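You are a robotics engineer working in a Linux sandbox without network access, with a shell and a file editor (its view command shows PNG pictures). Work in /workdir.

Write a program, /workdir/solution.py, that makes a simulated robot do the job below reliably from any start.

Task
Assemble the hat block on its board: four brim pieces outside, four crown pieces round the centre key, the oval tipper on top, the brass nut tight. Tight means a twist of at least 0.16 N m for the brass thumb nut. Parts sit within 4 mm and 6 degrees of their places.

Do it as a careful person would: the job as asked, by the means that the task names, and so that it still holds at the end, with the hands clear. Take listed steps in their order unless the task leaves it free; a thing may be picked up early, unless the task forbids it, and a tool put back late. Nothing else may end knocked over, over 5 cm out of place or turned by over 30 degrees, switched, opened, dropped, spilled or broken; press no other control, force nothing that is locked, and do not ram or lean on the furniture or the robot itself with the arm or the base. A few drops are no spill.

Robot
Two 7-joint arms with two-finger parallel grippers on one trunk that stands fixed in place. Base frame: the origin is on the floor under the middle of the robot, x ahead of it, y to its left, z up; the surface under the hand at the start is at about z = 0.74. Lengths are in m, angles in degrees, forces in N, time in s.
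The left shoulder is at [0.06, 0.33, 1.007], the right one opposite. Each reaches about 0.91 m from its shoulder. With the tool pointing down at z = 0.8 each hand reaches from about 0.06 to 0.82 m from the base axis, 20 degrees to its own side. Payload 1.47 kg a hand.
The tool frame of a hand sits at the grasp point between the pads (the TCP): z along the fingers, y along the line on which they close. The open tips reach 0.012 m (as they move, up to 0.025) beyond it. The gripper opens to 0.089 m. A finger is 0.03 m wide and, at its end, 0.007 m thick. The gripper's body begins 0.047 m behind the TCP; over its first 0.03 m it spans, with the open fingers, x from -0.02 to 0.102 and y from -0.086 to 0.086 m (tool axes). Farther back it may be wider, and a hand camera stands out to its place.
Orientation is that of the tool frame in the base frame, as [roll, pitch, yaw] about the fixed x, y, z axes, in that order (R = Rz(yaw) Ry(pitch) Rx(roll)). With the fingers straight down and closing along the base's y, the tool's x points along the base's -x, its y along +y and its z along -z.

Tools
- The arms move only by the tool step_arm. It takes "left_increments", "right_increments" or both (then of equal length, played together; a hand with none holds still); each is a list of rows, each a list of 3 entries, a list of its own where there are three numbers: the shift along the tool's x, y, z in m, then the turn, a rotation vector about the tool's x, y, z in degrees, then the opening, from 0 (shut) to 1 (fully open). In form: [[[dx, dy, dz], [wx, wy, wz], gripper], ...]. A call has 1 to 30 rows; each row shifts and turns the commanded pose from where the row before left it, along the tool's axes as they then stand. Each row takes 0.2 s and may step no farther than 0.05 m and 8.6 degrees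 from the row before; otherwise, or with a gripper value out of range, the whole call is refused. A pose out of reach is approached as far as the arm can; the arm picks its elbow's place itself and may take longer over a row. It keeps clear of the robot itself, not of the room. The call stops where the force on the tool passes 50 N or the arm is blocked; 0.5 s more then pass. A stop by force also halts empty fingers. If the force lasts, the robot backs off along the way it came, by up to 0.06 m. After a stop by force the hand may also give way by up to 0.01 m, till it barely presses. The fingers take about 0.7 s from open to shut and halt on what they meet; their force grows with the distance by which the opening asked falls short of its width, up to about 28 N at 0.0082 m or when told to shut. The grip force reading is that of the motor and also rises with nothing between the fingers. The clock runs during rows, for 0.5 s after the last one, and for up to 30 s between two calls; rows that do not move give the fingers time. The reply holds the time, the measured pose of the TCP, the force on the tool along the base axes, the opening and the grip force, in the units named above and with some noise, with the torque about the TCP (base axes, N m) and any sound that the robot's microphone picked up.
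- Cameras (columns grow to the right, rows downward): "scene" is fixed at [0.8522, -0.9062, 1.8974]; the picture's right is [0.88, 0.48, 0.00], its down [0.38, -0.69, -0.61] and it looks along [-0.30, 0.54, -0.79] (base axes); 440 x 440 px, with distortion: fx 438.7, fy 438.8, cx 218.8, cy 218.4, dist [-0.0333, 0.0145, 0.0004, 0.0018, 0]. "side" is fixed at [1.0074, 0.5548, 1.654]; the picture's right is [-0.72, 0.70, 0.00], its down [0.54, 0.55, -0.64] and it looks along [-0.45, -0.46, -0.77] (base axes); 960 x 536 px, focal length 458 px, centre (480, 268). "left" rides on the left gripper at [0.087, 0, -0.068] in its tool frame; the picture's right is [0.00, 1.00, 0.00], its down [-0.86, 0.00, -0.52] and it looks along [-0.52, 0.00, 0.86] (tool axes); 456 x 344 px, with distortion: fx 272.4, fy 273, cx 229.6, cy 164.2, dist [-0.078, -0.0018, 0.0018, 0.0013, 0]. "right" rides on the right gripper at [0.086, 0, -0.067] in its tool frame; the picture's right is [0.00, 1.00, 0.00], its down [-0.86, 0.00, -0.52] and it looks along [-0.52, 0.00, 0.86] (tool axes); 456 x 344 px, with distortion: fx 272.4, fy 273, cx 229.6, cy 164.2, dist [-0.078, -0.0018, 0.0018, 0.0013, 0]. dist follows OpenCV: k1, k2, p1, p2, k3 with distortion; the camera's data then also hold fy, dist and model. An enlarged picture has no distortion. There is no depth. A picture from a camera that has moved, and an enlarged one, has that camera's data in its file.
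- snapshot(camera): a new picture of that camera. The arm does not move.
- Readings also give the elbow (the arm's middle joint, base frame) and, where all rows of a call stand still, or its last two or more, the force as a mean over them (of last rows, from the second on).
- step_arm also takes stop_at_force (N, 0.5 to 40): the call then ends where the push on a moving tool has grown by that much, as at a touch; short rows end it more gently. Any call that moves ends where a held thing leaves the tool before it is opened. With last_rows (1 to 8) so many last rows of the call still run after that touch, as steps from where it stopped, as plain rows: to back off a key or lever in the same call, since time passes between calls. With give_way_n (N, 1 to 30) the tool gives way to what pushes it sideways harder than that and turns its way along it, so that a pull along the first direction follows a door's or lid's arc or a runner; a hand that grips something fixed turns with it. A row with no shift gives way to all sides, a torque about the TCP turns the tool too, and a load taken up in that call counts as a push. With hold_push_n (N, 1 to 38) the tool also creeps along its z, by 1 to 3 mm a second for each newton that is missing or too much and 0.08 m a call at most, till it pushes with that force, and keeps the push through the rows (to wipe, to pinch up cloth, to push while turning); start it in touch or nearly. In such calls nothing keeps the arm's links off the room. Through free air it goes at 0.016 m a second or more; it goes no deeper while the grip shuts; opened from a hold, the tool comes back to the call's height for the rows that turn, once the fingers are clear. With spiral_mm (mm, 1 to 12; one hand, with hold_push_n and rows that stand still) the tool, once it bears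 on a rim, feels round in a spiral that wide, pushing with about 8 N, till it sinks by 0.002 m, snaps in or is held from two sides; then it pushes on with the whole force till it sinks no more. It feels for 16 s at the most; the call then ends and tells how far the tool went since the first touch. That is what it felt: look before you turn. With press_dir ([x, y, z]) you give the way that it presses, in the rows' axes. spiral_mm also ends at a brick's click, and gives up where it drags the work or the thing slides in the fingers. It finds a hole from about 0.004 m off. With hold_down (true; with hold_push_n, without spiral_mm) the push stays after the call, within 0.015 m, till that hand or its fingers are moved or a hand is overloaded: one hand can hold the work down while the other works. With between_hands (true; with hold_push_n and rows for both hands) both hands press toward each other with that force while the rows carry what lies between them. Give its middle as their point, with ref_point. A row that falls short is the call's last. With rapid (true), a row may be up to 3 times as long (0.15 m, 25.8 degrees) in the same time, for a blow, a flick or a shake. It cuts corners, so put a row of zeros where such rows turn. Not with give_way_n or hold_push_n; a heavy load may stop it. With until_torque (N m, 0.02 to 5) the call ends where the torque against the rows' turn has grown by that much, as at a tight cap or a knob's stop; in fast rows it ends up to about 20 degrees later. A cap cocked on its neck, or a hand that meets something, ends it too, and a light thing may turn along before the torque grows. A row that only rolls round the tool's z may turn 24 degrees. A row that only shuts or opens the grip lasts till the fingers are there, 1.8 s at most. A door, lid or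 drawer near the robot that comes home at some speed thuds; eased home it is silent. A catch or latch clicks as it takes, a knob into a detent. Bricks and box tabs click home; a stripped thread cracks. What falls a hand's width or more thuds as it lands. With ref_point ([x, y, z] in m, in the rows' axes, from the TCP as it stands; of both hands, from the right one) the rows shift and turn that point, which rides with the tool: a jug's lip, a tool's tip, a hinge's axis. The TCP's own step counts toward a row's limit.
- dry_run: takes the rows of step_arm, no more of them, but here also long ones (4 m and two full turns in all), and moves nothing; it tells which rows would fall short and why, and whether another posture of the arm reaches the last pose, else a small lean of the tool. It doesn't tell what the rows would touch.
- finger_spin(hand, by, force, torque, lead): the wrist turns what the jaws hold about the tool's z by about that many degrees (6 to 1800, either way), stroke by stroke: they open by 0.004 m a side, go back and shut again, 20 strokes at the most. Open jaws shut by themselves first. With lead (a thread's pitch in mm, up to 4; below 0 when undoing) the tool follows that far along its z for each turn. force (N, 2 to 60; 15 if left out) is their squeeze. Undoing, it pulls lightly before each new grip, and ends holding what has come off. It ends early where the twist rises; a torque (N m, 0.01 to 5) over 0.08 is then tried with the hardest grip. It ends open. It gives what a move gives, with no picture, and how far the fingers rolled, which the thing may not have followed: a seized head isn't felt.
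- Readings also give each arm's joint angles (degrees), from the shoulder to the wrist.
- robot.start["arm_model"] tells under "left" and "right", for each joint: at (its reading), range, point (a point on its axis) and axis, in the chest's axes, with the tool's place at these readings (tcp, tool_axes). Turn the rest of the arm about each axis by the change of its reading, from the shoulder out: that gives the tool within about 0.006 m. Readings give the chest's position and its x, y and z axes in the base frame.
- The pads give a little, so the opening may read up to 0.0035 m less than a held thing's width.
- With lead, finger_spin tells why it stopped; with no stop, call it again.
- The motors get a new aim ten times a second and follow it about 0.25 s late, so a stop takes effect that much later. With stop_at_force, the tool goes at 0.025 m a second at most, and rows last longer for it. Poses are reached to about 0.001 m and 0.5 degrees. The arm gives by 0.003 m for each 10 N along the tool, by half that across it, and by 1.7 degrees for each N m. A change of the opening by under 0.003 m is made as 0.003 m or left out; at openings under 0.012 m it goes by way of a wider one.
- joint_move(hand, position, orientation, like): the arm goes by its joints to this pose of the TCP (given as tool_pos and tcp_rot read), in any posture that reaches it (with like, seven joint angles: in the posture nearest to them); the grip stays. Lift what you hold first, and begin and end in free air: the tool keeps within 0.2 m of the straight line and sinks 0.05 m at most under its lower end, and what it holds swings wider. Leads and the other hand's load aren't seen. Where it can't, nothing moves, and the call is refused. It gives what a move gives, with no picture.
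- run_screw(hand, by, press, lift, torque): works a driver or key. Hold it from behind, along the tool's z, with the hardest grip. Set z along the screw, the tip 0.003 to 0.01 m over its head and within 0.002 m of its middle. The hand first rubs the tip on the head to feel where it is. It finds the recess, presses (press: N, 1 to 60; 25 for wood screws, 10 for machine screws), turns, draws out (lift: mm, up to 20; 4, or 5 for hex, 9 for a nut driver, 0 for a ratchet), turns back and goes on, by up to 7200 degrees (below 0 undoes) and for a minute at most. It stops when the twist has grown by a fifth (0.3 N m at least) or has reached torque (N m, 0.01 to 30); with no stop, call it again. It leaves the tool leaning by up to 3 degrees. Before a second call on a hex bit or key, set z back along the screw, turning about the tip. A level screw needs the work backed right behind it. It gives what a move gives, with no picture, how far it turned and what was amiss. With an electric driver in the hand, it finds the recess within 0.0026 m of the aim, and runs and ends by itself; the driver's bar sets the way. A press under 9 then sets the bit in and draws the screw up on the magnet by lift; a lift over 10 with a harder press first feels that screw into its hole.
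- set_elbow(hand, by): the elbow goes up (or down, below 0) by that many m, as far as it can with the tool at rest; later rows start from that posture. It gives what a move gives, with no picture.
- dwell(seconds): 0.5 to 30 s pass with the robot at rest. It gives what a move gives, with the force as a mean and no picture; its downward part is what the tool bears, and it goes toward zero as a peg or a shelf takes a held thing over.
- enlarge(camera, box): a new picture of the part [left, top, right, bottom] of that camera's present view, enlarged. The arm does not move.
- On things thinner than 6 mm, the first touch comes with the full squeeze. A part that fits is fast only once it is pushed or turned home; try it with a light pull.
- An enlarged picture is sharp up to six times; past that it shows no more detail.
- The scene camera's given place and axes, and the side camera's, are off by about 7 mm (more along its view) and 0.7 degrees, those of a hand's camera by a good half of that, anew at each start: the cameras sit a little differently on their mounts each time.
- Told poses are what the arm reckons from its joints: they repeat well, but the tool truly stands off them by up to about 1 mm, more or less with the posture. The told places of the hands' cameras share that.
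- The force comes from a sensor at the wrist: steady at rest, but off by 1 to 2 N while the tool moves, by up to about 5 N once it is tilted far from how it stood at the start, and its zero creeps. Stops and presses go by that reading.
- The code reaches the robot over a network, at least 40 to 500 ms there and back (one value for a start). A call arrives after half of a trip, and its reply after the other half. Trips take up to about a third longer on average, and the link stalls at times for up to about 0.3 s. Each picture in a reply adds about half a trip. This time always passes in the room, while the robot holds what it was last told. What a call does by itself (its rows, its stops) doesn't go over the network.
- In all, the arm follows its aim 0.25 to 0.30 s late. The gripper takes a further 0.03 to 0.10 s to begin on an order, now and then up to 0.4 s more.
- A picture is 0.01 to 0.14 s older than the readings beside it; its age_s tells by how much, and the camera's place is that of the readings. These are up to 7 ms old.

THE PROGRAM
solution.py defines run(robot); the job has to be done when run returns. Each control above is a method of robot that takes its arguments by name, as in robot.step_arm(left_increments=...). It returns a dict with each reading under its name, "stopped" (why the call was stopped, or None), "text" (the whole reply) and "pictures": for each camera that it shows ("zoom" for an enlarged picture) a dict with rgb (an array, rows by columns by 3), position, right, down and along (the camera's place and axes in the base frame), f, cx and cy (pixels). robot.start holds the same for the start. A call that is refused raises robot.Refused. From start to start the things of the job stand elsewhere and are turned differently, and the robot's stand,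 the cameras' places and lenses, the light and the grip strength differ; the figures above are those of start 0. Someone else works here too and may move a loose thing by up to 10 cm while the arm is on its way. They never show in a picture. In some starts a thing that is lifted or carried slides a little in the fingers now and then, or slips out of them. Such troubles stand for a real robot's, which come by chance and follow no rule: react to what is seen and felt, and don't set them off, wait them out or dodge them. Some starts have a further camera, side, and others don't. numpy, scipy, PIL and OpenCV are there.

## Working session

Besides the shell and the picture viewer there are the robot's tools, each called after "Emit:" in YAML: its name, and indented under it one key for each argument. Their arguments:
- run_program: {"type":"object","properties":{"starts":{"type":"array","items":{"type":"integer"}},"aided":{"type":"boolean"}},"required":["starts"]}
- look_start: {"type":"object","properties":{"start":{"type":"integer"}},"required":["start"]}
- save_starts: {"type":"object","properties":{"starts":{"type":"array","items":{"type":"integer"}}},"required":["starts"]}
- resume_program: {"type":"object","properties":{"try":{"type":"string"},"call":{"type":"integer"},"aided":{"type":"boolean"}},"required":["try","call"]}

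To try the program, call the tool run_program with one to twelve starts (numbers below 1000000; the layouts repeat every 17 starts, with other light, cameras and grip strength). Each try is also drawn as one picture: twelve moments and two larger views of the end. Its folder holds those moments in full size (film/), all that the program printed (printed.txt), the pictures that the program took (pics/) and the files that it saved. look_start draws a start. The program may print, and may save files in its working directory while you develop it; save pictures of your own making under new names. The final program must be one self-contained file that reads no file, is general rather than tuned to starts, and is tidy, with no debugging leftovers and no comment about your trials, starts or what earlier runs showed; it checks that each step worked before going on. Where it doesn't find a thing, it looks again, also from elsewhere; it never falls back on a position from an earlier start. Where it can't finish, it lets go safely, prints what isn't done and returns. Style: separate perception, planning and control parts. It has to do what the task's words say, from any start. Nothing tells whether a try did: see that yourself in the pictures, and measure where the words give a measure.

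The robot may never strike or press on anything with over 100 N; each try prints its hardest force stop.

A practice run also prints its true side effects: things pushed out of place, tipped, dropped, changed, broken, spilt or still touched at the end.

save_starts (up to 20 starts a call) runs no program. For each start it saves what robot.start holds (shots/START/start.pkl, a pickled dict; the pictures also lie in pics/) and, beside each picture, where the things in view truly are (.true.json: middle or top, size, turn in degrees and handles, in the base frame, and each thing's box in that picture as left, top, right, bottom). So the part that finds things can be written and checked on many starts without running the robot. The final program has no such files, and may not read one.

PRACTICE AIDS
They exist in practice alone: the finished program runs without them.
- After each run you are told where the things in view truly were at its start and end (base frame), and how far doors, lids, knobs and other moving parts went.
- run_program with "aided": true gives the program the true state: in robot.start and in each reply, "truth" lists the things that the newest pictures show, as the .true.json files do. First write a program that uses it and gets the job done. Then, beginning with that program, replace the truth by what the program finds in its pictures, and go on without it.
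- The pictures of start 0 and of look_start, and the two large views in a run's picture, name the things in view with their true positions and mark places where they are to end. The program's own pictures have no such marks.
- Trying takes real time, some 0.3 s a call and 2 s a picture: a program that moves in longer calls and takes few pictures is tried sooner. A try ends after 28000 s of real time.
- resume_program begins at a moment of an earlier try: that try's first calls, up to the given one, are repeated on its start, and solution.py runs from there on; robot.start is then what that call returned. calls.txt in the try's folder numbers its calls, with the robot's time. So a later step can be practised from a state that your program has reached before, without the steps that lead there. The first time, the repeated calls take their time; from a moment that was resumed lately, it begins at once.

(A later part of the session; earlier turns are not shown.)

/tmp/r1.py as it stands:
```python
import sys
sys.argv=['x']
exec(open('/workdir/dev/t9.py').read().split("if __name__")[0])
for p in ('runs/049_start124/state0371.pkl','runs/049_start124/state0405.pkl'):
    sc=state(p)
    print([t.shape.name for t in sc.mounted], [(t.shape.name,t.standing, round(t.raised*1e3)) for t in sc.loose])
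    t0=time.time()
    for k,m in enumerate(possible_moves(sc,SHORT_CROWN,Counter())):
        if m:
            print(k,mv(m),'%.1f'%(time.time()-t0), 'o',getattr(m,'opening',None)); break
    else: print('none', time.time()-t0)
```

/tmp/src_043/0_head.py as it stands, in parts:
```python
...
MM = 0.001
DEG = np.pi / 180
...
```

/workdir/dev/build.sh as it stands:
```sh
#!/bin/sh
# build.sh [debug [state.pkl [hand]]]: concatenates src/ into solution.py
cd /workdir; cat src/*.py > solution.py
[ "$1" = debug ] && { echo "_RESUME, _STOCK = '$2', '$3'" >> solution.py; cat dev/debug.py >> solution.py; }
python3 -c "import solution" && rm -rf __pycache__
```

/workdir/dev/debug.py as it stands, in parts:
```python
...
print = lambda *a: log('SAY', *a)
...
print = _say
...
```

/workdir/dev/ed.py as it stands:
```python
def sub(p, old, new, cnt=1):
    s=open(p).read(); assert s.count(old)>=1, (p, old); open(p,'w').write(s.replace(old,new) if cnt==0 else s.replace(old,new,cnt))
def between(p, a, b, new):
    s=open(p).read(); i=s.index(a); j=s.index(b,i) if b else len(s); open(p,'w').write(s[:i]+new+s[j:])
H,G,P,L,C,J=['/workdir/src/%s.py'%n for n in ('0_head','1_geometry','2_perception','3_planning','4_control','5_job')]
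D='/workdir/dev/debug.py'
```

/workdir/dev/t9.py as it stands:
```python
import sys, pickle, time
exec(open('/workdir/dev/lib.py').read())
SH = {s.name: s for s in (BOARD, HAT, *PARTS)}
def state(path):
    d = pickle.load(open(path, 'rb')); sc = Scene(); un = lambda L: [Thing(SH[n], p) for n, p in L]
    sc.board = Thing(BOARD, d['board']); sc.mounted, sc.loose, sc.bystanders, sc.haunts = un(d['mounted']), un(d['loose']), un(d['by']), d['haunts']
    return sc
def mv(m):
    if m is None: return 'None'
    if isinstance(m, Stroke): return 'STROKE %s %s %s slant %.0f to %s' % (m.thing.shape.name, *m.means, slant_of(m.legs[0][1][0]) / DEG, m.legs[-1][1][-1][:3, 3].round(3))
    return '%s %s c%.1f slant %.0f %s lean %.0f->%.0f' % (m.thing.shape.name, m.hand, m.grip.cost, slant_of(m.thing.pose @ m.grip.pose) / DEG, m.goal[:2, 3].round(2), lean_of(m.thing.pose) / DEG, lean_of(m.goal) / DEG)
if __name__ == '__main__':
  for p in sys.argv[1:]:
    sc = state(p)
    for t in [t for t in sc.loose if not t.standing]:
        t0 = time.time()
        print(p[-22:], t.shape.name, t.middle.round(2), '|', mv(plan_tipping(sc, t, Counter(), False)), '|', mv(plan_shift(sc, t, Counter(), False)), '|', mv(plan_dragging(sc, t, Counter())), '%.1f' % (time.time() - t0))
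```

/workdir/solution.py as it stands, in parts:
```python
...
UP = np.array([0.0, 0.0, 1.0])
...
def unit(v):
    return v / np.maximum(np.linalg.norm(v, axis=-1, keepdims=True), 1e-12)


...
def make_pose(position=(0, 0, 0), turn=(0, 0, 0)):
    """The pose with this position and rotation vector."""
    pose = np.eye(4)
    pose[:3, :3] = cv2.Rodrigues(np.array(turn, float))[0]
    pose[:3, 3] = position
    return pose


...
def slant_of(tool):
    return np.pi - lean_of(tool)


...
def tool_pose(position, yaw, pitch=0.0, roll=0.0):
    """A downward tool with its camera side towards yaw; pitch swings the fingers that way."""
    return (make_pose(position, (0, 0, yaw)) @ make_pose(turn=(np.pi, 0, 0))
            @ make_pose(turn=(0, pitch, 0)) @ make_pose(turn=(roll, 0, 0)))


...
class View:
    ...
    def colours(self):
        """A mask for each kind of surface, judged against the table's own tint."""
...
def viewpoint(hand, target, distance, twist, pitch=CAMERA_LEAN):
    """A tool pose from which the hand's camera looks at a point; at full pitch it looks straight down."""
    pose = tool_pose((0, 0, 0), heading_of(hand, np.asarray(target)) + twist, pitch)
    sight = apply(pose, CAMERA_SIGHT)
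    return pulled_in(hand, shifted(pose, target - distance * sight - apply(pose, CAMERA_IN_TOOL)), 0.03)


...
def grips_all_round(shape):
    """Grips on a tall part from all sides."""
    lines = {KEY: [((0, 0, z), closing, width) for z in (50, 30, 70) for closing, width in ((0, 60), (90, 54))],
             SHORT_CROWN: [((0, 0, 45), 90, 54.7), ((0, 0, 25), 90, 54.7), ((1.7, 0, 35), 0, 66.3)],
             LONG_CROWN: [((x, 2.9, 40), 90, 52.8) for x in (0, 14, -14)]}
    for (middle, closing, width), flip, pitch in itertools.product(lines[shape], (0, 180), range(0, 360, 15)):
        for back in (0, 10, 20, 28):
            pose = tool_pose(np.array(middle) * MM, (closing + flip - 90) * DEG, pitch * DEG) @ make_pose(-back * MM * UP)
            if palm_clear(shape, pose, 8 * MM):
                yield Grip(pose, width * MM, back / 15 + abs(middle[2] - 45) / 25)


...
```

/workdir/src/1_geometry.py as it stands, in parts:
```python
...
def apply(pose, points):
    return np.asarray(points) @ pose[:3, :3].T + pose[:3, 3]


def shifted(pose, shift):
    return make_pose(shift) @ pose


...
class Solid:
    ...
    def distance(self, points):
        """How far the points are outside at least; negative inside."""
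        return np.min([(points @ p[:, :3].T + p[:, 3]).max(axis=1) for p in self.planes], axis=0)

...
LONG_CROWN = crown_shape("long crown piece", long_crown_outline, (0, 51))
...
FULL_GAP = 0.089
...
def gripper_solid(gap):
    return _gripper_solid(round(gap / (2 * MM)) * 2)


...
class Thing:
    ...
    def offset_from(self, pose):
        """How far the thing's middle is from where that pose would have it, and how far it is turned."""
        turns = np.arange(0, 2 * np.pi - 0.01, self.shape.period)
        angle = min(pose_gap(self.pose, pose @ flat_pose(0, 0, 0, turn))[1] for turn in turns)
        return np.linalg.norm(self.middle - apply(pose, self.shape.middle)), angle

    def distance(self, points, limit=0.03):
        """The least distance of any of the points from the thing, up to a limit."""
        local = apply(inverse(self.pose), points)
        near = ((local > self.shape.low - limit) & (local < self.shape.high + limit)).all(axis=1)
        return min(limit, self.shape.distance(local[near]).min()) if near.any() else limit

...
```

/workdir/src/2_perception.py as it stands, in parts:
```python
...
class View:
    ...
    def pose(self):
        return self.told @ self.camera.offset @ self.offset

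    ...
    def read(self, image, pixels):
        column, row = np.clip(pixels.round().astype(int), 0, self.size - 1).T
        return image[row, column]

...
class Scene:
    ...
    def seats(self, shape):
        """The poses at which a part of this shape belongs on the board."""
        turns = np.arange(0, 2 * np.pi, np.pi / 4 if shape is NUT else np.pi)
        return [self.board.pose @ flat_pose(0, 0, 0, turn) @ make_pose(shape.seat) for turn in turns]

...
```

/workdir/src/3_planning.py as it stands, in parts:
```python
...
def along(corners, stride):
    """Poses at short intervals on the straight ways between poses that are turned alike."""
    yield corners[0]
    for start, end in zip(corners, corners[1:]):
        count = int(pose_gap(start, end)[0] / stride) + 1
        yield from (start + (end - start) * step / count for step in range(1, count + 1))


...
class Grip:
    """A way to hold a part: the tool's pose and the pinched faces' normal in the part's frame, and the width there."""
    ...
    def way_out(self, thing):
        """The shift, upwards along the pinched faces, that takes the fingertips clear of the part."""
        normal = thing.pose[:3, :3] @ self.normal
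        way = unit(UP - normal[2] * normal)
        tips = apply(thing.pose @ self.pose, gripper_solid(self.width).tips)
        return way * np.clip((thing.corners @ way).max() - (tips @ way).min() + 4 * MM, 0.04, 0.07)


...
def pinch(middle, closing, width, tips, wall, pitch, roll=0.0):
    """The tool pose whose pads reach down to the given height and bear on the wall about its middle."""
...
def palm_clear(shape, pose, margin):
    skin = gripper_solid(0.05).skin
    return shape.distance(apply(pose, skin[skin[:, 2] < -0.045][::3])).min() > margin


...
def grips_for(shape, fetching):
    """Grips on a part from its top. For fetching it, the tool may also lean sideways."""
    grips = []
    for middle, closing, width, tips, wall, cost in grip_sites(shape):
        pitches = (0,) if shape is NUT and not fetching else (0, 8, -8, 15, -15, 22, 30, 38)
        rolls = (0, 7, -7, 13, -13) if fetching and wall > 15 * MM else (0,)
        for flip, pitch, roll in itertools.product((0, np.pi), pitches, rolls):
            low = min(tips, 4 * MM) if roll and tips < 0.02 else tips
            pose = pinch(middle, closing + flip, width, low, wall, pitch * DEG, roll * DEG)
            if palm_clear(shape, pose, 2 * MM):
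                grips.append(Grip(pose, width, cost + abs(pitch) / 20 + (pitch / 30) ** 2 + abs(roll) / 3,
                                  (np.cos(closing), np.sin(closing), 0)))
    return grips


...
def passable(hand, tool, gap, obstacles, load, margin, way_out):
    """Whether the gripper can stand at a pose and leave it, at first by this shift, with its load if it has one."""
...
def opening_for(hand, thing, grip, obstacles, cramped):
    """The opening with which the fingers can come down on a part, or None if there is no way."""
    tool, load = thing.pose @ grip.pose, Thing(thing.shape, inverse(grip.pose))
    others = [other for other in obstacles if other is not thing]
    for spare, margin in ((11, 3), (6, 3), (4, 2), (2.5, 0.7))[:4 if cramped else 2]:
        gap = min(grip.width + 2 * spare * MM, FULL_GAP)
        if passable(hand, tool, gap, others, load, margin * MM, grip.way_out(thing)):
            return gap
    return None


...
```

```bash
cd /workdir; cat dev/sum.sh; grep -n "PLAN\|SAY\|INSP\|WIGGLE\|TOUCH\|END" runs/053_start124/printed.txt | cut -c1-400
```

```text
#!/bin/sh
for r in /workdir/runs/$1*; do echo "== $(basename $r)"; grep -E "SAY|DROPPING|Traceback|Error|FETCH|STROKE|FALLEN|WIGGLE|sound|END" $r/printed.txt | sed 's/ cpu [0-9.]*$//; s/spots.*TRUTH/TRUTH/; s/array//g; s/SAY //' | grep -v "assembled and" | cut -c1-${W:-170}; done
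3:[378 720] INSP 0.82 0.94 0.89 0.90 0.87 TRUE board [0.476, 0.145] -3.0 lbp(0.1 0.7 -0.8|0 t0) lbp(-0.9 0.6 -0.8|1 t0) sbp(0.6 0.2 -0.8|0 t0) sbp(1.6 0.3 -0.8|0 t0) scp(-0.4 -4.7 -0.3|-1 t0) scp(-3.0 7.2 -0.3|-2 t0) lcp(1.2 -1.1 -0.3|0 t0)
4:[378 720] PLAN long crown piece left at [0.472 0.091] c3.0 p8 r7 g(9,3) o58 FETCH[0.37 0.39] lean 0->0 cpu 74.2
11:[389 775]   feel TOUCH (0.8 0.8 6.8|0.0 -0.1 -0.3) e (0.0 0.0 0.0|0.0 0.0 0.0) [ 0.7  1.3 -1.3] [23.4, 8.8, 10.5, 130.0, -18.7, 39.5, 45.2]
12:[389 775] SAY Looking again, because the hand touched something on its way.
17:[412 805] INSP 0.78 0.93 0.90 0.87 0.91 TRUE board [0.476, 0.145] -3.0 lbp(0.1 0.7 -0.8|0 t0) lbp(-0.9 0.6 -0.8|1 t0) sbp(0.6 0.2 -0.8|0 t0) sbp(1.6 0.3 -0.8|0 t0) scp(-0.4 -4.7 -0.3|-1 t0) scp(-3.0 7.2 -0.3|-2 t0) lcp(1.2 -1.1 -0.3|0 t0)
18:[412 805] PLAN long crown piece left at [0.471 0.091] c5.0 p-8 r13 g(-9,4) o58 FETCH[0.37 0.39] lean 0->0 cpu 81.3
25:[422 854]   feel TOUCH (-0.2 0.8 10.3|0.2 -0.2 0.1) e (0.0 0.0 0.0|0.0 0.0 0.0) [-0.2  1.9 -0.9] [35.5, 20.8, -2.9, 108.8, -7.3, 63.9, 33.0]
26:[422 854] SAY Looking again, because the hand touched something on its way.
31:[445 885] INSP 0.83 0.87 0.89 0.89 0.93 TRUE board [0.476, 0.145] -3.0 lbp(0.1 0.7 -0.8|0 t0) lbp(-0.9 0.6 -0.8|1 t0) sbp(0.6 0.2 -0.8|0 t0) sbp(1.6 0.3 -0.8|0 t0) scp(-0.4 -4.7 -0.3|-1 t0) scp(-3.0 7.2 -0.3|-2 t0) lcp(0.2 -1.2 -0.3|-1 t0)
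32:[445 885] PLAN long crown piece left at [0.472 0.09 ] c5.0 p-8 r13 g(-9,4) o58 FETCH[0.37 0.39] lean 0->0 cpu 73.8
39:[455 933]   feel TOUCH (0.6 0.1 18.5|-0.0 0.1 0.5) e (0.0 0.0 0.0|0.0 0.0 0.0) [ 0.3  1.1 -0.9] [35.7, 20.4, -3.0, 107.9, -7.2, 65.2, 31.5]
40:[455 933] SAY Looking again, because the hand touched something on its way.
45:[478 964] INSP 0.79 0.93 0.91 0.90 0.91 TRUE board [0.476, 0.145] -3.0 lbp(0.1 0.7 -0.8|0 t0) lbp(-0.9 0.6 -0.8|1 t0) sbp(0.6 0.2 -0.8|0 t0) sbp(1.6 0.3 -0.8|0 t0) scp(-0.4 -4.7 -0.3|-1 t0) scp(-3.0 7.2 -0.3|-2 t0) lcp(0.2 -1.2 -0.3|-1 t0)
46:[478 964] PLAN long crown piece left at [0.472 0.091] c5.0 p8 r13 g(9,4) o58 FETCH[0.37 0.39] lean 0->0 cpu 84.3
53:[488 1013]   feel TOUCH (-0.4 1.4 5.6|-0.4 0.1 -0.1) e (0.0 0.0 0.0|0.0 0.0 0.0) [-0.5  1.6 -1.1] [24.5, 10.6, 11.7, 126.8, -24.4, 45.4, 49.9]
54:[488 1013] SAY Looking again, because the hand touched something on its way.
59:[511 1043] INSP 0.78 0.93 0.89 0.90 0.89 TRUE board [0.476, 0.145] -3.0 lbp(0.1 0.7 -0.8|0 t0) lbp(-0.9 0.6 -0.8|1 t0) sbp(0.6 0.2 -0.8|0 t0) sbp(1.6 0.3 -0.8|0 t0) scp(-0.4 -4.7 -0.3|-1 t0) scp(-3.0 7.2 -0.3|-2 t0) lcp(1.2 -1.1 -0.3|0 t0)
60:[511 1043] PLAN long crown piece left at [0.472 0.09 ] c3.0 p8 r7 g(9,3) o58 FETCH[0.37 0.39] lean 0->0 cpu 81.2
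72:[531 1119]   feel TOUCH (-0.3 0.5 28.7|0.3 -0.0 -0.0) e (0.0 0.0 0.0|0.0 0.0 0.0) [-0.3  0.3 -3.3] [-1.0, -24.9, -15.1, 172.8, -29.4, 18.2, 21.8]
75:[533 1124] PLAN short crown piece left at [0.537 0.147] c0.0 p0 r0 g(-4,0) o77 seat[0.54 0.14] cpu 0.1
92:[557 1172]   feel TOUCH (-0.0 0.5 3.6|-0.0 -0.1 0.0) e (0.0 0.0 0.0|0.0 0.0 0.0) [-0.3  0.1 -0.3] [20.1, 17.3, 1.4, 116.0, -0.1, 47.7, 18.5]
95:[559 1174]   feel TOUCH (-1.8 0.0 0.3|0.0 0.2 0.0) e (0.0 0.0 0.0|0.0 0.0 0.0) [-0.8  0.  -0.7] [20.1, 17.5, 1.4, 115.7, 0.0, 48.0, 18.5]
99:[569 1183] INSP 0.82 0.93 0.91 0.89 0.81 TRUE board [0.476, 0.145] -3.0 lbp(0.1 0.7 -0.8|0 t0) lbp(-0.9 0.6 -0.8|1 t0) sbp(0.6 0.2 -0.8|0 t0) sbp(1.6 0.3 -0.8|0 t0) scp(-0.4 -5.7 -0.3|0 t0) scp(0.3 1.4 -0.3|0 t0)
100:[569 1183] PLAN short crown piece left at [0.414 0.151] c0.0 p0 r0 g(-4,-0) o77 seat[0.41 0.15] cpu 0.1
117:[596 1235]   feel TOUCH (0.5 0.4 3.0|0.2 -0.2 -0.5) e (0.0 0.0 0.0|0.0 0.0 0.0) [-0.3  0.2 -0.5] [23.5, -1.2, 3.5, 140.8, -0.2, 40.6, 23.6]
120:[598 1238]   feel TOUCH (0.7 0.2 0.2|-0.0 -0.2 -0.1) e (0.0 0.0 0.0|0.0 0.0 0.0) [ 2.4 -0.3 -1.7] [23.6, -1.6, 3.6, 141.3, -0.3, 40.3, 23.7]
124:[608 1247] INSP 0.83 0.93 0.92 0.91 0.82 0.81 TRUE board [0.476, 0.145] -3.0 lbp(0.1 0.7 -0.8|0 t0) lbp(-0.9 0.6 -0.8|1 t0) sbp(0.6 0.2 -0.8|0 t0) sbp(1.6 0.3 -0.8|0 t0) scp(0.4 -0.6 -0.3|-1 t0) scp(0.3 1.4 -0.3|0 t0)
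125:[608 1247] PLAN long crown piece left at [0.37 0.39] c0.7 p-8 r-0 g(-9,3) o75 seat[0.47 0.09] cpu 0.1
144:[633 1301]   feel TOUCH (-0.2 0.2 2.9|0.2 0.1 0.0) e (0.0 0.0 0.0|0.0 0.0 0.0) [ 0.3  0.1 -3. ] [12.1, 20.6, 18.9, 113.7, -6.9, 56.2, 32.0]
147:[635 1303]   feel TOUCH (-0.5 1.1 0.1|0.4 -0.0 0.0) e (0.0 0.0 0.0|0.0 0.0 0.0) [ 0.8  0.5 -3.6] [12.6, 20.8, 18.8, 113.4, -7.3, 56.5, 32.7]
151:[645 1313] INSP 0.73 0.93 0.92 0.89 0.87 0.81 0.92 TRUE board [0.476, 0.145] -3.0 lbp(0.1 0.7 -0.8|0 t0) lbp(-0.9 0.6 -0.8|1 t0) sbp(0.6 0.2 -0.8|0 t0) sbp(1.6 0.3 -0.8|0 t0) scp(0.4 -0.6 -0.3|-1 t0) scp(0.3 1.4 -0.3|0 t0) lcp(0.2 -0.2 -0.3|0 t0)
152:[645 1313] PLAN long crown piece right at [ 0.619 -0.178] c0.7 p8 r-0 g(-9,3) o75 seat[0.48 0.19] cpu 0.1
171:[670 1370]   feel TOUCH (0.3 -0.1 3.6|0.0 0.0 0.1) e (0.0 0.0 0.0|0.0 0.0 0.0) [-0.4  0.6 -1.7] [50.9, 47.7, 6.7, 70.4, -16.5, 61.5, 65.9]
174:[672 1372]   feel TOUCH (-0.3 -1.6 -0.1|-0.1 0.0 -0.0) e (0.0 0.0 0.0|0.0 0.0 0.0) [-0.6  0.1 -2.4] [51.1, 48.0, 6.7, 69.8, -16.5, 61.9, 65.9]
178:[682 1383] INSP 0.82 0.91 0.91 0.91 0.79 0.76 0.93 0.93 TRUE board [0.476, 0.145] -3.0 lbp(0.1 0.7 -0.8|0 t0) lbp(-0.9 0.6 -0.8|1 t0) sbp(0.6 0.2 -0.8|0 t0) sbp(1.6 0.3 -0.8|0 t0) scp(0.4 -0.6 -0.3|0 t0) scp(0.3 0.4 -0.3|0 t0) lcp(0.1 0.8 -0.3|-1 t0) lcp(0.2 -0.2 -0.3|0 t0)
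179:[682 1383] PLAN centre key right at [ 0.387 -0.342] c0.0 p0 r0 g(0,-0) o44 seat[0.48 0.14] cpu 0.4
196:[706 1429]   feel TOUCH (-0.1 0.2 6.4|0.1 -0.0 -0.0) e (0.0 0.0 0.0|0.0 0.0 0.0) [0.2 1.  0.8] [34.4, 35.6, 23.0, 64.1, -12.9, 82.9, 58.3]
201:[710 1446]   feel TOUCH (-3.8 -3.5 -1.2|1.0 -0.9 0.2) e (0.0 0.0 0.0|0.0 0.0 0.0) [-1.8 -0.1 -2.2] [32.8, 35.3, 22.0, 79.1, -13.3, 67.0, 59.1]
202:[710 1446]   WIGGLE True [-1.8 -0.1 -2.2]
204:[711 1448]   feel TOUCH (-0.0 0.6 8.4|-0.1 0.0 -0.0) e (0.0 0.0 0.0|0.0 0.0 0.0) [-2.3 -0.2 -2.4] [33.0, 35.9, 21.7, 79.7, -13.5, 65.9, 59.3]
207:[713 1448] SAY The centre key did not go in; trying again.
215:[723 1469]   feel TOUCH (0.0 0.4 7.6|0.4 -0.5 0.0) e (0.0 0.0 0.0|0.0 0.0 0.0) [0.1 0.7 0.5] [35.4, 32.4, 21.2, 69.2, -13.4, 78.7, 59.0]
218:[725 1473]   feel TOUCH (0.3 -0.3 7.6|0.0 0.0 0.0) e (0.0 0.0 0.0|0.0 0.0 0.0) [0.3 0.7 0.5] [35.5, 32.3, 21.1, 69.2, -13.3, 78.7, 59.0]
221:[727 1486]   WIGGLE True [-0.5  0.8 -1.5]
224:[729 1493]   feel TOUCH (0.4 0.3 2.8|0.1 -0.2 -0.1) e (0.0 0.0 0.0|0.0 0.0 0.0) [0.4 0.2 0.9] [34.8, 35.2, 19.5, 83.5, -14.9, 61.5, 61.0]
229:[740 1502] INSP 0.81 0.92 0.89 0.91 0.78 0.76 0.94 0.90 0.84 TRUE board [0.476, 0.145] -3.0 lbp(0.1 0.7 -0.8|0 t0) lbp(-0.9 0.6 -0.8|1 t0) sbp(0.6 0.2 -0.8|0 t0) sbp(1.6 0.3 -0.8|0 t0) scp(0.4 -0.6 -0.3|0 t0) scp(0.3 0.4 -0.3|0 t0) lcp(0.1 0.8 -0.3|-1 t0) lcp(0.2 -0.2 -0.3|0 t0) ck(-0.1 1.0 -0.8|0 t0)
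230:[740 1502] PLAN tipper right at [ 0.317 -0.102] c0.0 p0 r0 g(-0,0) o74 seat[0.48 0.14] cpu 0.2
246:[765 1558]   feel TOUCH (0.1 0.1 6.2|-0.1 -0.1 -0.3) e (0.0 0.0 0.0|0.0 0.0 0.0) [0.1 0.6 0.4] [45.6, 35.3, 4.7, 78.3, -3.4, 66.6, 54.7]
252:[769 1569]   WIGGLE True [0.3 0.4 2.6]
254:[770 1571]   feel TOUCH (-0.2 0.2 3.0|0.1 -0.5 0.0) e (0.0 0.0 0.0|0.0 0.0 0.0) [0.3 0.1 1.1] [45.8, 35.5, 4.6, 81.1, -3.8, 63.1, 55.0]
259:[781 1582] INSP 0.81 0.93 0.89 0.92 0.78 0.71 0.94 0.93 -1.00 0.91 TRUE board [0.476, 0.145] -3.0 lbp(0.1 0.7 -0.8|0 t0) lbp(-0.9 0.6 -0.8|1 t0) sbp(0.6 0.2 -0.8|0 t0) sbp(1.6 0.3 -0.8|0 t0) scp(0.4 -0.6 -0.3|0 t0) scp(0.3 0.4 -0.3|0 t0) lcp(0.1 0.8 -0.3|-1 t0) lcp(0.2 -0.2 -0.3|0 t0) ck(-0.1 1.0 -0.8|-1 t0) t(-0.1 1.0 -0.7|-1 t0)
260:[781 1582] PLAN thumb nut right at [ 0.402 -0.264] c0.0 p0 r0 g(-0,0) o60 seat[0.48 0.14] cpu 0.2
277:[809 1636]   feel TOUCH (0.4 -0.1 3.4|-0.2 0.2 0.1) e (0.0 0.0 0.0|0.0 0.0 0.0) [0.9 0.9 0.9] [36.6, 36.0, 17.5, 76.4, -10.7, 69.7, 14.2]
292:[831 1816] INSP 0.82 0.92 0.90 0.91 0.79 0.66 0.94 0.94 -1.00 0.87 0.69 TRUE board [0.476, 0.145] -3.0 lbp(0.1 0.7 -0.8|0 t0) lbp(-0.9 0.6 -0.8|1 t0) sbp(0.6 0.2 -0.8|0 t0) sbp(1.6 0.3 -0.8|0 t0) scp(0.4 -0.6 -0.3|0 t0) scp(0.3 0.4 -0.3|0 t0) lcp(0.1 0.8 -0.3|-1 t0) lcp(0.2 -0.2 -0.3|0 t0) ck(-0.1 1.0 -0.8|-1 t0) t(-0.1 1.0 -0.7|-1 t0) tn(0.0 0.0 -0.4|-19 t0)
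293:[832 1824] SAY The hat block is assembled and its nut is tight.
295:[832 1824] END TRUE board [0.476, 0.145] -3.0 lbp(0.1 0.7 -0.8|0 t0) lbp(-0.9 0.6 -0.8|1 t0) sbp(0.6 0.2 -0.8|0 t0) sbp(1.6 0.3 -0.8|0 t0) scp(0.4 -0.6 -0.3|0 t0) scp(0.3 0.4 -0.3|0 t0) lcp(0.1 0.8 -0.3|-1 t0) lcp(0.2 -0.2 -0.3|0 t0) ck(-0.1 1.0 -0.8|-1 t0) t(-0.1 1.0 -0.7|-1 t0) tn(0.0 0.0 -0.4|-19 t0)
```

```bash
cd /workdir && sed -n 180,229p runs/053_start124/printed.txt | cut -c1-520
```

```text
[686 1392]   loose 0.82 [ 388.7 -342.4  798.5] 158.2
[687 1394]   gap 43.6 -> 44.1 e (-0.3 0.3 0.3|0.0 0.1 -0.1) [0.4 0.5 0.4]
[689 1398]   feel  (0.0 -0.4 -1.0|-0.2 0.3 0.1) e (-0.2 -0.1 -0.8|0.0 0.1 0.0) [0.2 0.6 0.3] 
[690 1398]   loose 0.85 [ 388.6 -342.5  798.5] 158.1
[691 1400]   feel  (0.4 -0.1 0.2|-0.2 0.4 0.2) e (0.3 -0.2 -0.6|0.1 0.2 0.1) [0.4 0.5 0.5] 
[692 1402]   feel  (-0.3 0.0 -0.1|-0.2 0.4 0.2) e (-0.1 -0.0 -0.8|0.1 0.2 0.1) [0.2 0.7 0.8] 
[693 1404]   gap 0.0 -> 21.9 e (0.1 -0.0 -0.5|0.0 0.1 0.1) [0.2 0.8 0.6]
[698 1414]   held 0.84 (-0.3 0.7 -0.4|0.0 0.2 0.0) cpu 0.4
[698 1414]   asm True 0.82 [476.4 144.3 740.8] -3.19 (0.3 -0.3 0.0|0.1 -0.1 -0.6) (0.0 0.8 0.0|0.0 0.0 -0.3) (0.4 0.3 0.0|0.0 0.0 -0.6) cpu 0.3
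[700 1419]   feel  (0.1 0.4 0.7|-0.1 0.1 0.2) e (0.5 0.1 0.3|-0.3 0.2 0.2) [ 0.2  0.6 -1.4] 
[702 1419]   held 0.87 (-0.7 0.9 0.6|0.0 0.4 -0.0) cpu 0.4
[702 1419]   asm True 0.82 [476.7 144.3 740.6] -3.19 (0.3 -0.3 0.0|0.1 -0.1 -0.6) (0.0 0.8 0.0|0.0 0.0 -0.3) (0.4 0.3 0.0|0.0 0.0 -0.6) cpu 0.3
[703 1422]   feel  (-0.5 -0.1 -0.5|-0.1 -0.1 0.3) e (-0.0 -0.0 -0.4|-0.3 0.0 0.3) [ 0.4  0.5 -1.4] 
[704 1423]   square (-0.4 -0.2 0.4|0.1 -0.0 0.1)
[705 1426]   feel  (0.1 -0.1 -0.6|0.1 -0.0 -0.0) e (0.1 -0.2 -0.6|-0.1 0.1 -0.0) [ 0.   0.6 -1. ] 
[706 1429]   stopped step_arm stopped in row 12 (right hand): the force on the tool changed by as much as was asked; the commanded pose now lies on the row's line, as far along as 
[706 1429]   feel TOUCH (-0.1 0.2 6.4|0.1 -0.0 -0.0) e (0.0 0.0 0.0|0.0 0.0 0.0) [0.2 1.  0.8] [34.4, 35.6, 23.0, 64.1, -12.9, 82.9, 58.3]
[707 1429]   held 0.82 (-1.2 0.7 0.4|0.0 0.5 0.0) cpu 1.3
[708 1433]   feel  (-0.3 0.4 6.3|-0.0 -0.1 -0.0) e (-0.3 0.4 6.3|-0.0 -0.1 -0.0) [-0.6 -0.2  8.6] 
[709 1444]   spin ['right_tool_pos: [0.4769, 0.1437, 0.9167]', 'right_tcp_rot: [-177.9, -1.5, -2.8]', 'right_wrist_force: [-2.7, -1.0, 0.0]', 'right_ft_torque: [-0.31, 0.14, 0.0]', 'right_finger_gap: 0.0219', 'right_finger_force: 28.0', 'the right tool went since the first touch: [-0.0003, -0.0015, -0.0848]'] None
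[710 1446]   stopped step_arm stopped in row 2 (right hand): the force on the tool changed by as much as was asked; the commanded pose now lies on the row's line, as far along as t
[710 1446]   feel TOUCH (-3.8 -3.5 -1.2|1.0 -0.9 0.2) e (0.0 0.0 0.0|0.0 0.0 0.0) [-1.8 -0.1 -2.2] [32.8, 35.3, 22.0, 79.1, -13.3, 67.0, 59.1]
[710 1446]   WIGGLE True [-1.8 -0.1 -2.2]
[711 1448]   stopped step_arm stopped in row 9 (right hand): the force on the tool changed by as much as was asked; the commanded pose now lies on the row's line, as far along as t
[711 1448]   feel TOUCH (-0.0 0.6 8.4|-0.1 0.0 -0.0) e (0.0 0.0 0.0|0.0 0.0 0.0) [-2.3 -0.2 -2.4] [33.0, 35.9, 21.7, 79.7, -13.5, 65.9, 59.3]
[712 1448]   held 0.69 (0.6 0.9 -0.5|-0.0 -2.7 -0.0) cpu 1.3
[713 1448]   held 0.69 (0.7 0.9 -0.5|-0.0 -3.0 0.0) cpu 1.4
[713 1448] SAY The centre key did not go in; trying again.
[713 1448]   TRUTH 
[716 1455]   held 0.83 (0.3 0.8 -0.5|-0.0 -2.1 0.0) cpu 0.4
[716 1455]   asm True 0.80 [476.6 144.3 740.7] -3.19 (0.3 -0.3 0.0|0.1 -0.1 -0.6) (0.0 0.8 0.0|0.0 0.0 -0.3) (0.4 0.3 0.0|0.0 0.0 -0.6) cpu 0.3
[717 1458]   feel  (-0.4 -0.1 0.5|0.3 -0.4 0.1) e (0.0 -0.8 1.4|0.3 -0.4 0.1) [ 0.3  0.3 -1.5] 
[721 1464]   square (0.6 -0.2 -0.6|0.7 -0.3 0.0)
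[722 1466]   feel  (-0.5 0.3 -0.4|0.7 -0.3 0.0) e (0.1 -0.4 0.8|0.7 -0.3 0.0) [ 0.4  0.6 -1.7] 
[723 1469]   stopped step_arm stopped in row 11 (right hand): the force on the tool changed by as much as was asked; the commanded pose now lies on the row's line, as far along as 
[723 1469]   feel TOUCH (0.0 0.4 7.6|0.4 -0.5 0.0) e (0.0 0.0 0.0|0.0 0.0 0.0) [0.1 0.7 0.5] [35.4, 32.4, 21.2, 69.2, -13.4, 78.7, 59.0]
[724 1469]   held 0.83 (0.1 1.0 0.6|-0.0 -2.0 0.0) cpu 0.2
[725 1473]   stopped step_arm stopped in row 7 (right hand): the force on the tool changed by as much as was asked; the commanded pose now lies on the row's line, as far along as t
[725 1473]   feel TOUCH (0.3 -0.3 7.6|0.0 0.0 0.0) e (0.0 0.0 0.0|0.0 0.0 0.0) [0.3 0.7 0.5] [35.5, 32.3, 21.1, 69.2, -13.3, 78.7, 59.0]
[726 1485]   spin ['right_tool_pos: [0.4745, 0.1455, 0.9217]', 'right_tcp_rot: [-180.0, -3.3, -3.3]', 'right_wrist_force: [0.6, 0.4, -1.8]', 'right_ft_torque: [-0.07, 0.08, 0.0]', 'right_finger_gap: 0.0219', 'right_finger_force: 27.7', 'the right tool went since the first touch: [-0.0011, 0.0013, -0.08]'] None
[727 1486]   feel  (-0.2 -0.4 -0.3|0.2 -0.1 -0.1) e (-1.3 1.0 -80.4|-0.2 -0.8 -0.2) [-0.5  0.8 -1.5] 
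[727 1486]   WIGGLE True [-0.5  0.8 -1.5]
[728 1490]   feel  (0.0 0.1 0.0|0.2 -0.3 -0.1) e (-0.9 1.1 -80.2|-0.3 -1.0 -0.2) [ 0.5  0.6 -1.9] 
[729 1493]   stopped step_arm stopped in row 8 (right hand): the force on the tool changed by as much as was asked; the commanded pose now lies on the row's line, as far along as t
[729 1493]   feel TOUCH (0.4 0.3 2.8|0.1 -0.2 -0.1) e (0.0 0.0 0.0|0.0 0.0 0.0) [0.4 0.2 0.9] [34.8, 35.2, 19.5, 83.5, -14.9, 61.5, 61.0]
[730 1493]   held 0.90 (-0.0 0.6 0.2|-0.0 -3.0 0.0) cpu 0.0
[731 1494]   gap 28.4 -> 28.8 e (0.0 0.0 -0.1|0.0 0.0 0.0) [0.4 0.  0.4]
[732 1497]   feel  (-0.4 -0.5 -0.3|0.1 -0.0 0.0) e (-0.4 -0.5 -0.3|0.1 -0.0 0.0) [0.5 0.6 0.6] 
[740 1502]   asm True 0.87 [476.  143.8 740.7] -3.18 (0.0 0.7 0.0|0.0 0.0 -0.3) (0.4 0.3 0.0|0.0 0.0 -0.5) (-0.8 -0.3 0.0|0.0 0.0 -0.5) cpu 0.8
[740 1502] INSP 0.81 0.92 0.89 0.91 0.78 0.76 0.94 0.90 0.84 TRUE board [0.476, 0.145] -3.0 lbp(0.1 0.7 -0.8|0 t0) lbp(-0.9 0.6 -0.8|1 t0) sbp(0.6 0.2 -0.8|0 t0) sbp(1.6 0.3 -0.8|0 t0) scp(0.4 -0.6 -0.3|0 t0) scp(0.3 0.4 -0.3|0 t0) lcp(0.1 0.8 -0.3|-1 t0) lcp(0.2 -0.2 -0.3|0 t0) ck(-0.1 1.0 -0.8|0 t0)
```

```bash
cd /workdir && python3 - <<'E'
exec(open('/workdir/dev/ed.py').read())
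sub(L,"        rolls = (0, 7, -7, 13, -13) if fetching and wall > 15 * MM else (0,)\n",
      "        rolls = (0, 3, -3, 7, -7, 13, -13) if fetching and wall > 15 * MM else (0,)\n")
sub(L,"""    others = [other for other in obstacles if other is not thing]
    for spare, margin in ((11, 3), (6, 3), (4, 2), (2.5, 0.7))[:4 if cramped else 2]:
        gap = min(grip.width + 2 * spare * MM, FULL_GAP)
        if passable(hand, tool, gap, others, load, margin * MM, grip.way_out(thing)):
""","""    others = [other for other in obstacles if other is not thing]
    least = 1.5 + 19 * np.linalg.norm(np.cross(grip.normal, grip.pose[:3, 1]))
    for spare, margin in ((11, 3), (6, 3), (4, 2), (2.5, 0.7))[:4 if cramped else 2]:
        gap = min(grip.width + 2 * spare * MM, FULL_GAP)
        if spare >= least and passable(hand, tool, gap, others, load, margin * MM, grip.way_out(thing)):
""")
sub(L,'''    """The opening with which the fingers can come down on a part, or None if there is no way."""
''','''    """The opening with which the fingers can come down on a part, or None if there is no way.

    Pads that lean against the pinched faces need more room to spare.
    """
''')
E
export OMP_NUM_THREADS=1 OPENBLAS_NUM_THREADS=1; timeout 500 python3 /tmp/r1.py; awk 'length>120 {print FILENAME": "FNR": "length}' src/*.py; python3 -m pyflakes --version 2>/dev/null; python3 -m vulture --version 2>/dev/null
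```

```text
['long brim piece', 'long brim piece', 'short brim piece', 'short brim piece', 'long crown piece'] [('long crown piece', np.True_, 0), ('centre key', np.True_, 0), ('tipper', np.True_, 0), ('thumb nut', np.True_, 0), ('short crown piece', np.False_, 21), ('short crown piece', np.False_, 21)]
none 94.06334066390991
['long brim piece', 'long brim piece', 'short brim piece', 'short brim piece', 'long crown piece'] [('long crown piece', np.True_, 0), ('centre key', np.True_, 0), ('tipper', np.True_, 0), ('thumb nut', np.True_, 0), ('short crown piece', np.False_, 21), ('short crown piece', np.False_, 21)]
none 87.95352554321289
src/1_geometry.py: 190: 125
src/2_perception.py: 313: 126
src/2_perception.py: 367: 123
src/2_perception.py: 671: 125
src/3_planning.py: 138: 121
src/3_planning.py: 224: 122
src/3_planning.py: 249: 121
src/3_planning.py: 341: 122
src/3_planning.py: 565: 121
src/5_job.py: 228: 122
```

```bash
cd /workdir && export OMP_NUM_THREADS=1 OPENBLAS_NUM_THREADS=1; cat > /tmp/r2.py <<'E'
import sys
sys.argv=['x']
exec(open('/workdir/dev/t9.py').read().split("if __name__")[0])
sc=state('runs/049_start124/state0371.pkl')
th=sc.mounted[-1]
print(th.offset_from(min(sc.seats(LONG_CROWN),key=lambda s:th.offset_from(s)[0])))
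others=[t for t in sc.things if t is not th]
for x in (0,8.3,-8.3):
  for p in (0,8,-8,15,-15):
    for r in (0,3,5,7,10,13):
      out=[]
      for sgn in (1,-1):
        pose=pinch((x*MM,2.9*MM),np.pi/2,52.8*MM,45.5*MM,100*MM,p*DEG,sgn*r*DEG)
        if not palm_clear(LONG_CROWN,pose,2*MM): continue
        g=Grip(pose,52.8*MM,0,(0,1,0)); tool=th.pose@pose
        row=[]
        for spare in (2.5,4,6):
            sk=gripper_solid(g.width+2*spare*MM).skin
            ways=[apply(q,sk) for q in along([tool,shifted(tool,g.way_out(th))],0.005)]
            d=min((min(o.distance(w) for w in ways),o.shape.name[:7]) for o in others)
            own=min(th.distance(w) for w in ways)
            row.append('%.1f %s own %.1f'%(d[0]*1e3,d[1],own*1e3))
        if float(row[0].split()[0])>-1: print(x,p,sgn*r,' | '.join(row))
E
python3 /tmp/r2.py
```

```text
(np.float64(0.0017191369100040073), np.float64(0.002959672109597304))
0 15 -13 0.9 board own -2.9 | 0.1 board own -2.1 | -1.4 board own -0.3
0 -15 -10 -0.1 board own -1.6 | -0.9 board own -0.6 | -2.2 board own 1.2
0 -15 -13 1.9 board own -2.9 | 1.1 board own -2.1 | -0.5 board own -0.3
8.3 -8 -3 -0.4 board own 1.4 | -1.2 board own 2.4 | -2.2 board own 3.0
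8.3 -8 -5 0.3 board own 0.6 | -0.5 board own 1.6 | -1.6 board own 2.8
8.3 -8 -7 1.0 board own -0.2 | 0.2 board own 0.7 | -0.9 board own 2.6
8.3 -8 -10 1.7 short c own -1.6 | 1.5 board own -0.6 | 0.2 board own 1.2
8.3 -8 -13 1.4 short c own -2.2 | 1.3 short c own -1.3 | 1.4 short c own 0.1
-8.3 8 -7 -0.5 board own -0.2 | -0.9 board own 0.7 | -1.9 board own 2.6
-8.3 8 -10 0.9 short c own -1.6 | 0.5 board own -0.6 | -0.9 board own 1.2
-8.3 8 -13 1.3 short c own -2.5 | 0.9 short c own -1.6 | 0.5 board own 0.1
-8.3 15 -13 -0.5 short c own -2.9 | -1.2 short c own -2.1 | -1.7 short c own -0.3
```

```bash
cd /workdir && python3 - <<'E'
exec(open('/workdir/dev/ed.py').read())
sub(L,"(0, 3, -3, 7, -7, 13, -13)","(0, 5, -5, 9, -9, 13, -13)")
sub(L,"least = 1.5 + 19 * np","least = 1 + 17 * np")
sub(L,"(4, 2), (2.5, 0.7))","(4, 2), (2.5, 0))")
E
export OMP_NUM_THREADS=1 OPENBLAS_NUM_THREADS=1; (timeout 500 python3 /tmp/r1.py > /tmp/r1.txt &) ; for s in "1_geometry.py 190" "2_perception.py 313" "2_perception.py 367" "2_perception.py 671" "3_planning.py 138" "3_planning.py 224" "3_planning.py 249" "3_planning.py 341" "3_planning.py 565" "5_job.py 228"; do set -- $s; echo "$1:$2"; sed -n "$2p" src/$1; done; python3 dev/t4.py 2 5 6 8 13; sleep 100; cat /tmp/r1.txt
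```

```text
1_geometry.py:190
        normals = unit(np.stack([self.distance(points + step) - self.distance(points - step) for step in np.eye(3) * MM], 1))
2_perception.py:313
        hits += view.read(view.colours[thing.shape.colour], pixels).sum() + view.read(view.colours["glare"], pixels).sum() / 2
2_perception.py:367
            found += [(score[i, j], *self.cells[i, j], yaw) for i, j in peaks if abs(self.cells[i, j, 1]) < self.WORK_AREA]
2_perception.py:671
        self.loose, self.mounted = ([other for other in group if other is not thing] for group in (self.loose, self.mounted))
3_planning.py:138
    views = [viewpoint(hand, target, 0.36, twist * DEG, pitch * DEG) for pitch in (31, 22, 12) for twist in (0, 90, -90)]
3_planning.py:224
            pose = tool_pose(np.array(middle) * MM, (closing + flip - 90) * DEG, pitch * DEG) @ make_pose(-back * MM * UP)
3_planning.py:249
    return [thing for thing in obstacles if np.linalg.norm((thing.middle - pose[:3, 3])[:2]) < thing.shape.radius + 0.25]
3_planning.py:341
            yield cost + max(0, failures[hand, grip] - 1) + slant_of(tool) / (25 * DEG) * (not thing.standing), hand, grip
3_planning.py:565
    """Moves that seat one of these parts or bring it nearer to that, the best first; None stands for each that fails."""
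5_job.py:228
        """Measures the part and the board from where the hand stands. Returns the seat, or None if the board has gone."""
2 3s tipper r c1.6 p22 r-0 at(2,-0) o74 
5 1s short bri l c3.9 p30 r-0 at(-3,-44) o73 
6 2s short bri l c4.5 p38 r-0 at(3,-27) o73 FETCH[0.4  0.24]
8 2s short bri l c1.5 p15 r-0 at(5,17) o73  | long crow r c0.7 p8 r-0 at(9,3) o75 FETCH[ 0.52 -0.18]
13 1s short bri l c1.6 p22 r-0 at(7,2) o73 
```

```bash
cd /workdir && python3 - <<'E'
exec(open('/workdir/dev/ed.py').read())
sub(G,"""        normals = unit(np.stack([self.distance(points + step) - self.distance(points - step) for step in np.eye(3) * MM], 1))
""","""        slopes = [self.distance(points + step) - self.distance(points - step) for step in np.eye(3) * MM]
        normals = unit(np.stack(slopes, axis=1))
""")
sub(P,"""        hits += view.read(view.colours[thing.shape.colour], pixels).sum() + view.read(view.colours["glare"], pixels).sum() / 2
""","""        hits += view.read(view.colours[thing.shape.colour], pixels).sum()
        hits += view.read(view.colours["glare"], pixels).sum() / 2
""")
sub(P,"""            found += [(score[i, j], *self.cells[i, j], yaw) for i, j in peaks if abs(self.cells[i, j, 1]) < self.WORK_AREA]
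""","""            found += [(score[i, j], *self.cells[i, j], yaw) for i, j in peaks
                      if abs(self.cells[i, j, 1]) < self.WORK_AREA]
""")
sub(P,"""        self.loose, self.mounted = ([other for other in group if other is not thing] for group in (self.loose, self.mounted))
""","""        self.loose = [other for other in self.loose if other is not thing]
        self.mounted = [other for other in self.mounted if other is not thing]
""")
sub(L,"""    views = [viewpoint(hand, target, 0.36, twist * DEG, pitch * DEG) for pitch in (31, 22, 12) for twist in (0, 90, -90)]
""","""    views = [viewpoint(hand, target, 0.36, twist * DEG, pitch * DEG)
             for pitch in (31, 22, 12) for twist in (0, 90, -90)]
""")
sub(L,"""        for back in (0, 10, 20, 28):
            pose = tool_pose(np.array(middle) * MM, (closing + flip - 90) * DEG, pitch * DEG) @ make_pose(-back * MM * UP)
""","""        centred = tool_pose(np.array(middle) * MM, (closing + flip - 90) * DEG, pitch * DEG)
        for back in (0, 10, 20, 28):
            pose = centred @ make_pose(-back * MM * UP)
""")
sub(L,"""    return [thing for thing in obstacles if np.linalg.norm((thing.middle - pose[:3, 3])[:2]) < thing.shape.radius + 0.25]
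""","""    return [thing for thing in obstacles
            if np.linalg.norm((thing.middle - pose[:3, 3])[:2]) < thing.shape.radius + 0.25]
""")
sub(L,"""            yield cost + max(0, failures[hand, grip] - 1) + slant_of(tool) / (25 * DEG) * (not thing.standing), hand, grip
""","""            cost += max(0, failures[hand, grip] - 1) + (0 if thing.standing else slant_of(tool) / (25 * DEG))
            yield cost, hand, grip
""")
sub(L,'''"""Moves that seat one of these parts or bring it nearer to that, the best first; None stands for each that fails."""''',
      '''"""Moves that seat one of these parts or lead towards that, the best first; None stands for each that fails."""''')
sub(J,'''"""Measures the part and the board from where the hand stands. Returns the seat, or None if the board has gone."""''',
      '''"""Measures the part and the board from where the hand is. Returns the seat, or None if the board has gone."""''')
E
awk 'length>120 {print FILENAME": "FNR": "length}' src/*.py; dev/build.sh; python3 - <<'E'
import ast,re,collections
src=open('/workdir/solution.py').read(); t=ast.parse(src)
defs=collections.Counter(); uses=collections.Counter()
for n in ast.walk(t):
    if isinstance(n,(ast.FunctionDef,ast.ClassDef)): defs[n.name]+=1
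    elif isinstance(n,ast.Name): (defs if isinstance(n.ctx,ast.Store) else uses)[n.id]+=1
    elif isinstance(n,ast.Attribute): (defs if isinstance(n.ctx,ast.Store) else uses)[n.attr]+=1
    elif isinstance(n,ast.alias): defs[(n.asname or n.name)]+=1
print([d for d in defs if not uses[d]])
# unused args / locals per function
for f in ast.walk(t):
    if isinstance(f,ast.FunctionDef):
        names={n.id for n in ast.walk(f) if isinstance(n,ast.Name) and isinstance(n.ctx,ast.Load)}
        st={n.id for n in ast.walk(f) if isinstance(n,ast.Name) and isinstance(n.ctx,ast.Store)}|{a.arg for a in f.args.args}
        u=st-names-{'_','self'}
        if u: print(f.name,u)
E
cat /tmp/r1.txt
```

```text
['_']
```

```bash
cd /workdir && sleep 45; cat /tmp/r1.txt | cut -c1-150; pgrep -f r1.py; dev/build.sh debug
```

```text
['long brim piece', 'long brim piece', 'short brim piece', 'short brim piece', 'long crown piece'] [('long crown piece', np.True_, 0), ('centre key', 
14 long crown piece left c2.3 slant 9 [0.37 0.39] lean 0->0 91.5 o 0.0578
['long brim piece', 'long brim piece', 'short brim piece', 'short brim piece', 'long crown piece'] [('long crown piece', np.True_, 0), ('centre key', 
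14 long crown piece left c2.3 slant 9 [0.37 0.39] lean 0->0 85.3 o 0.0578
```

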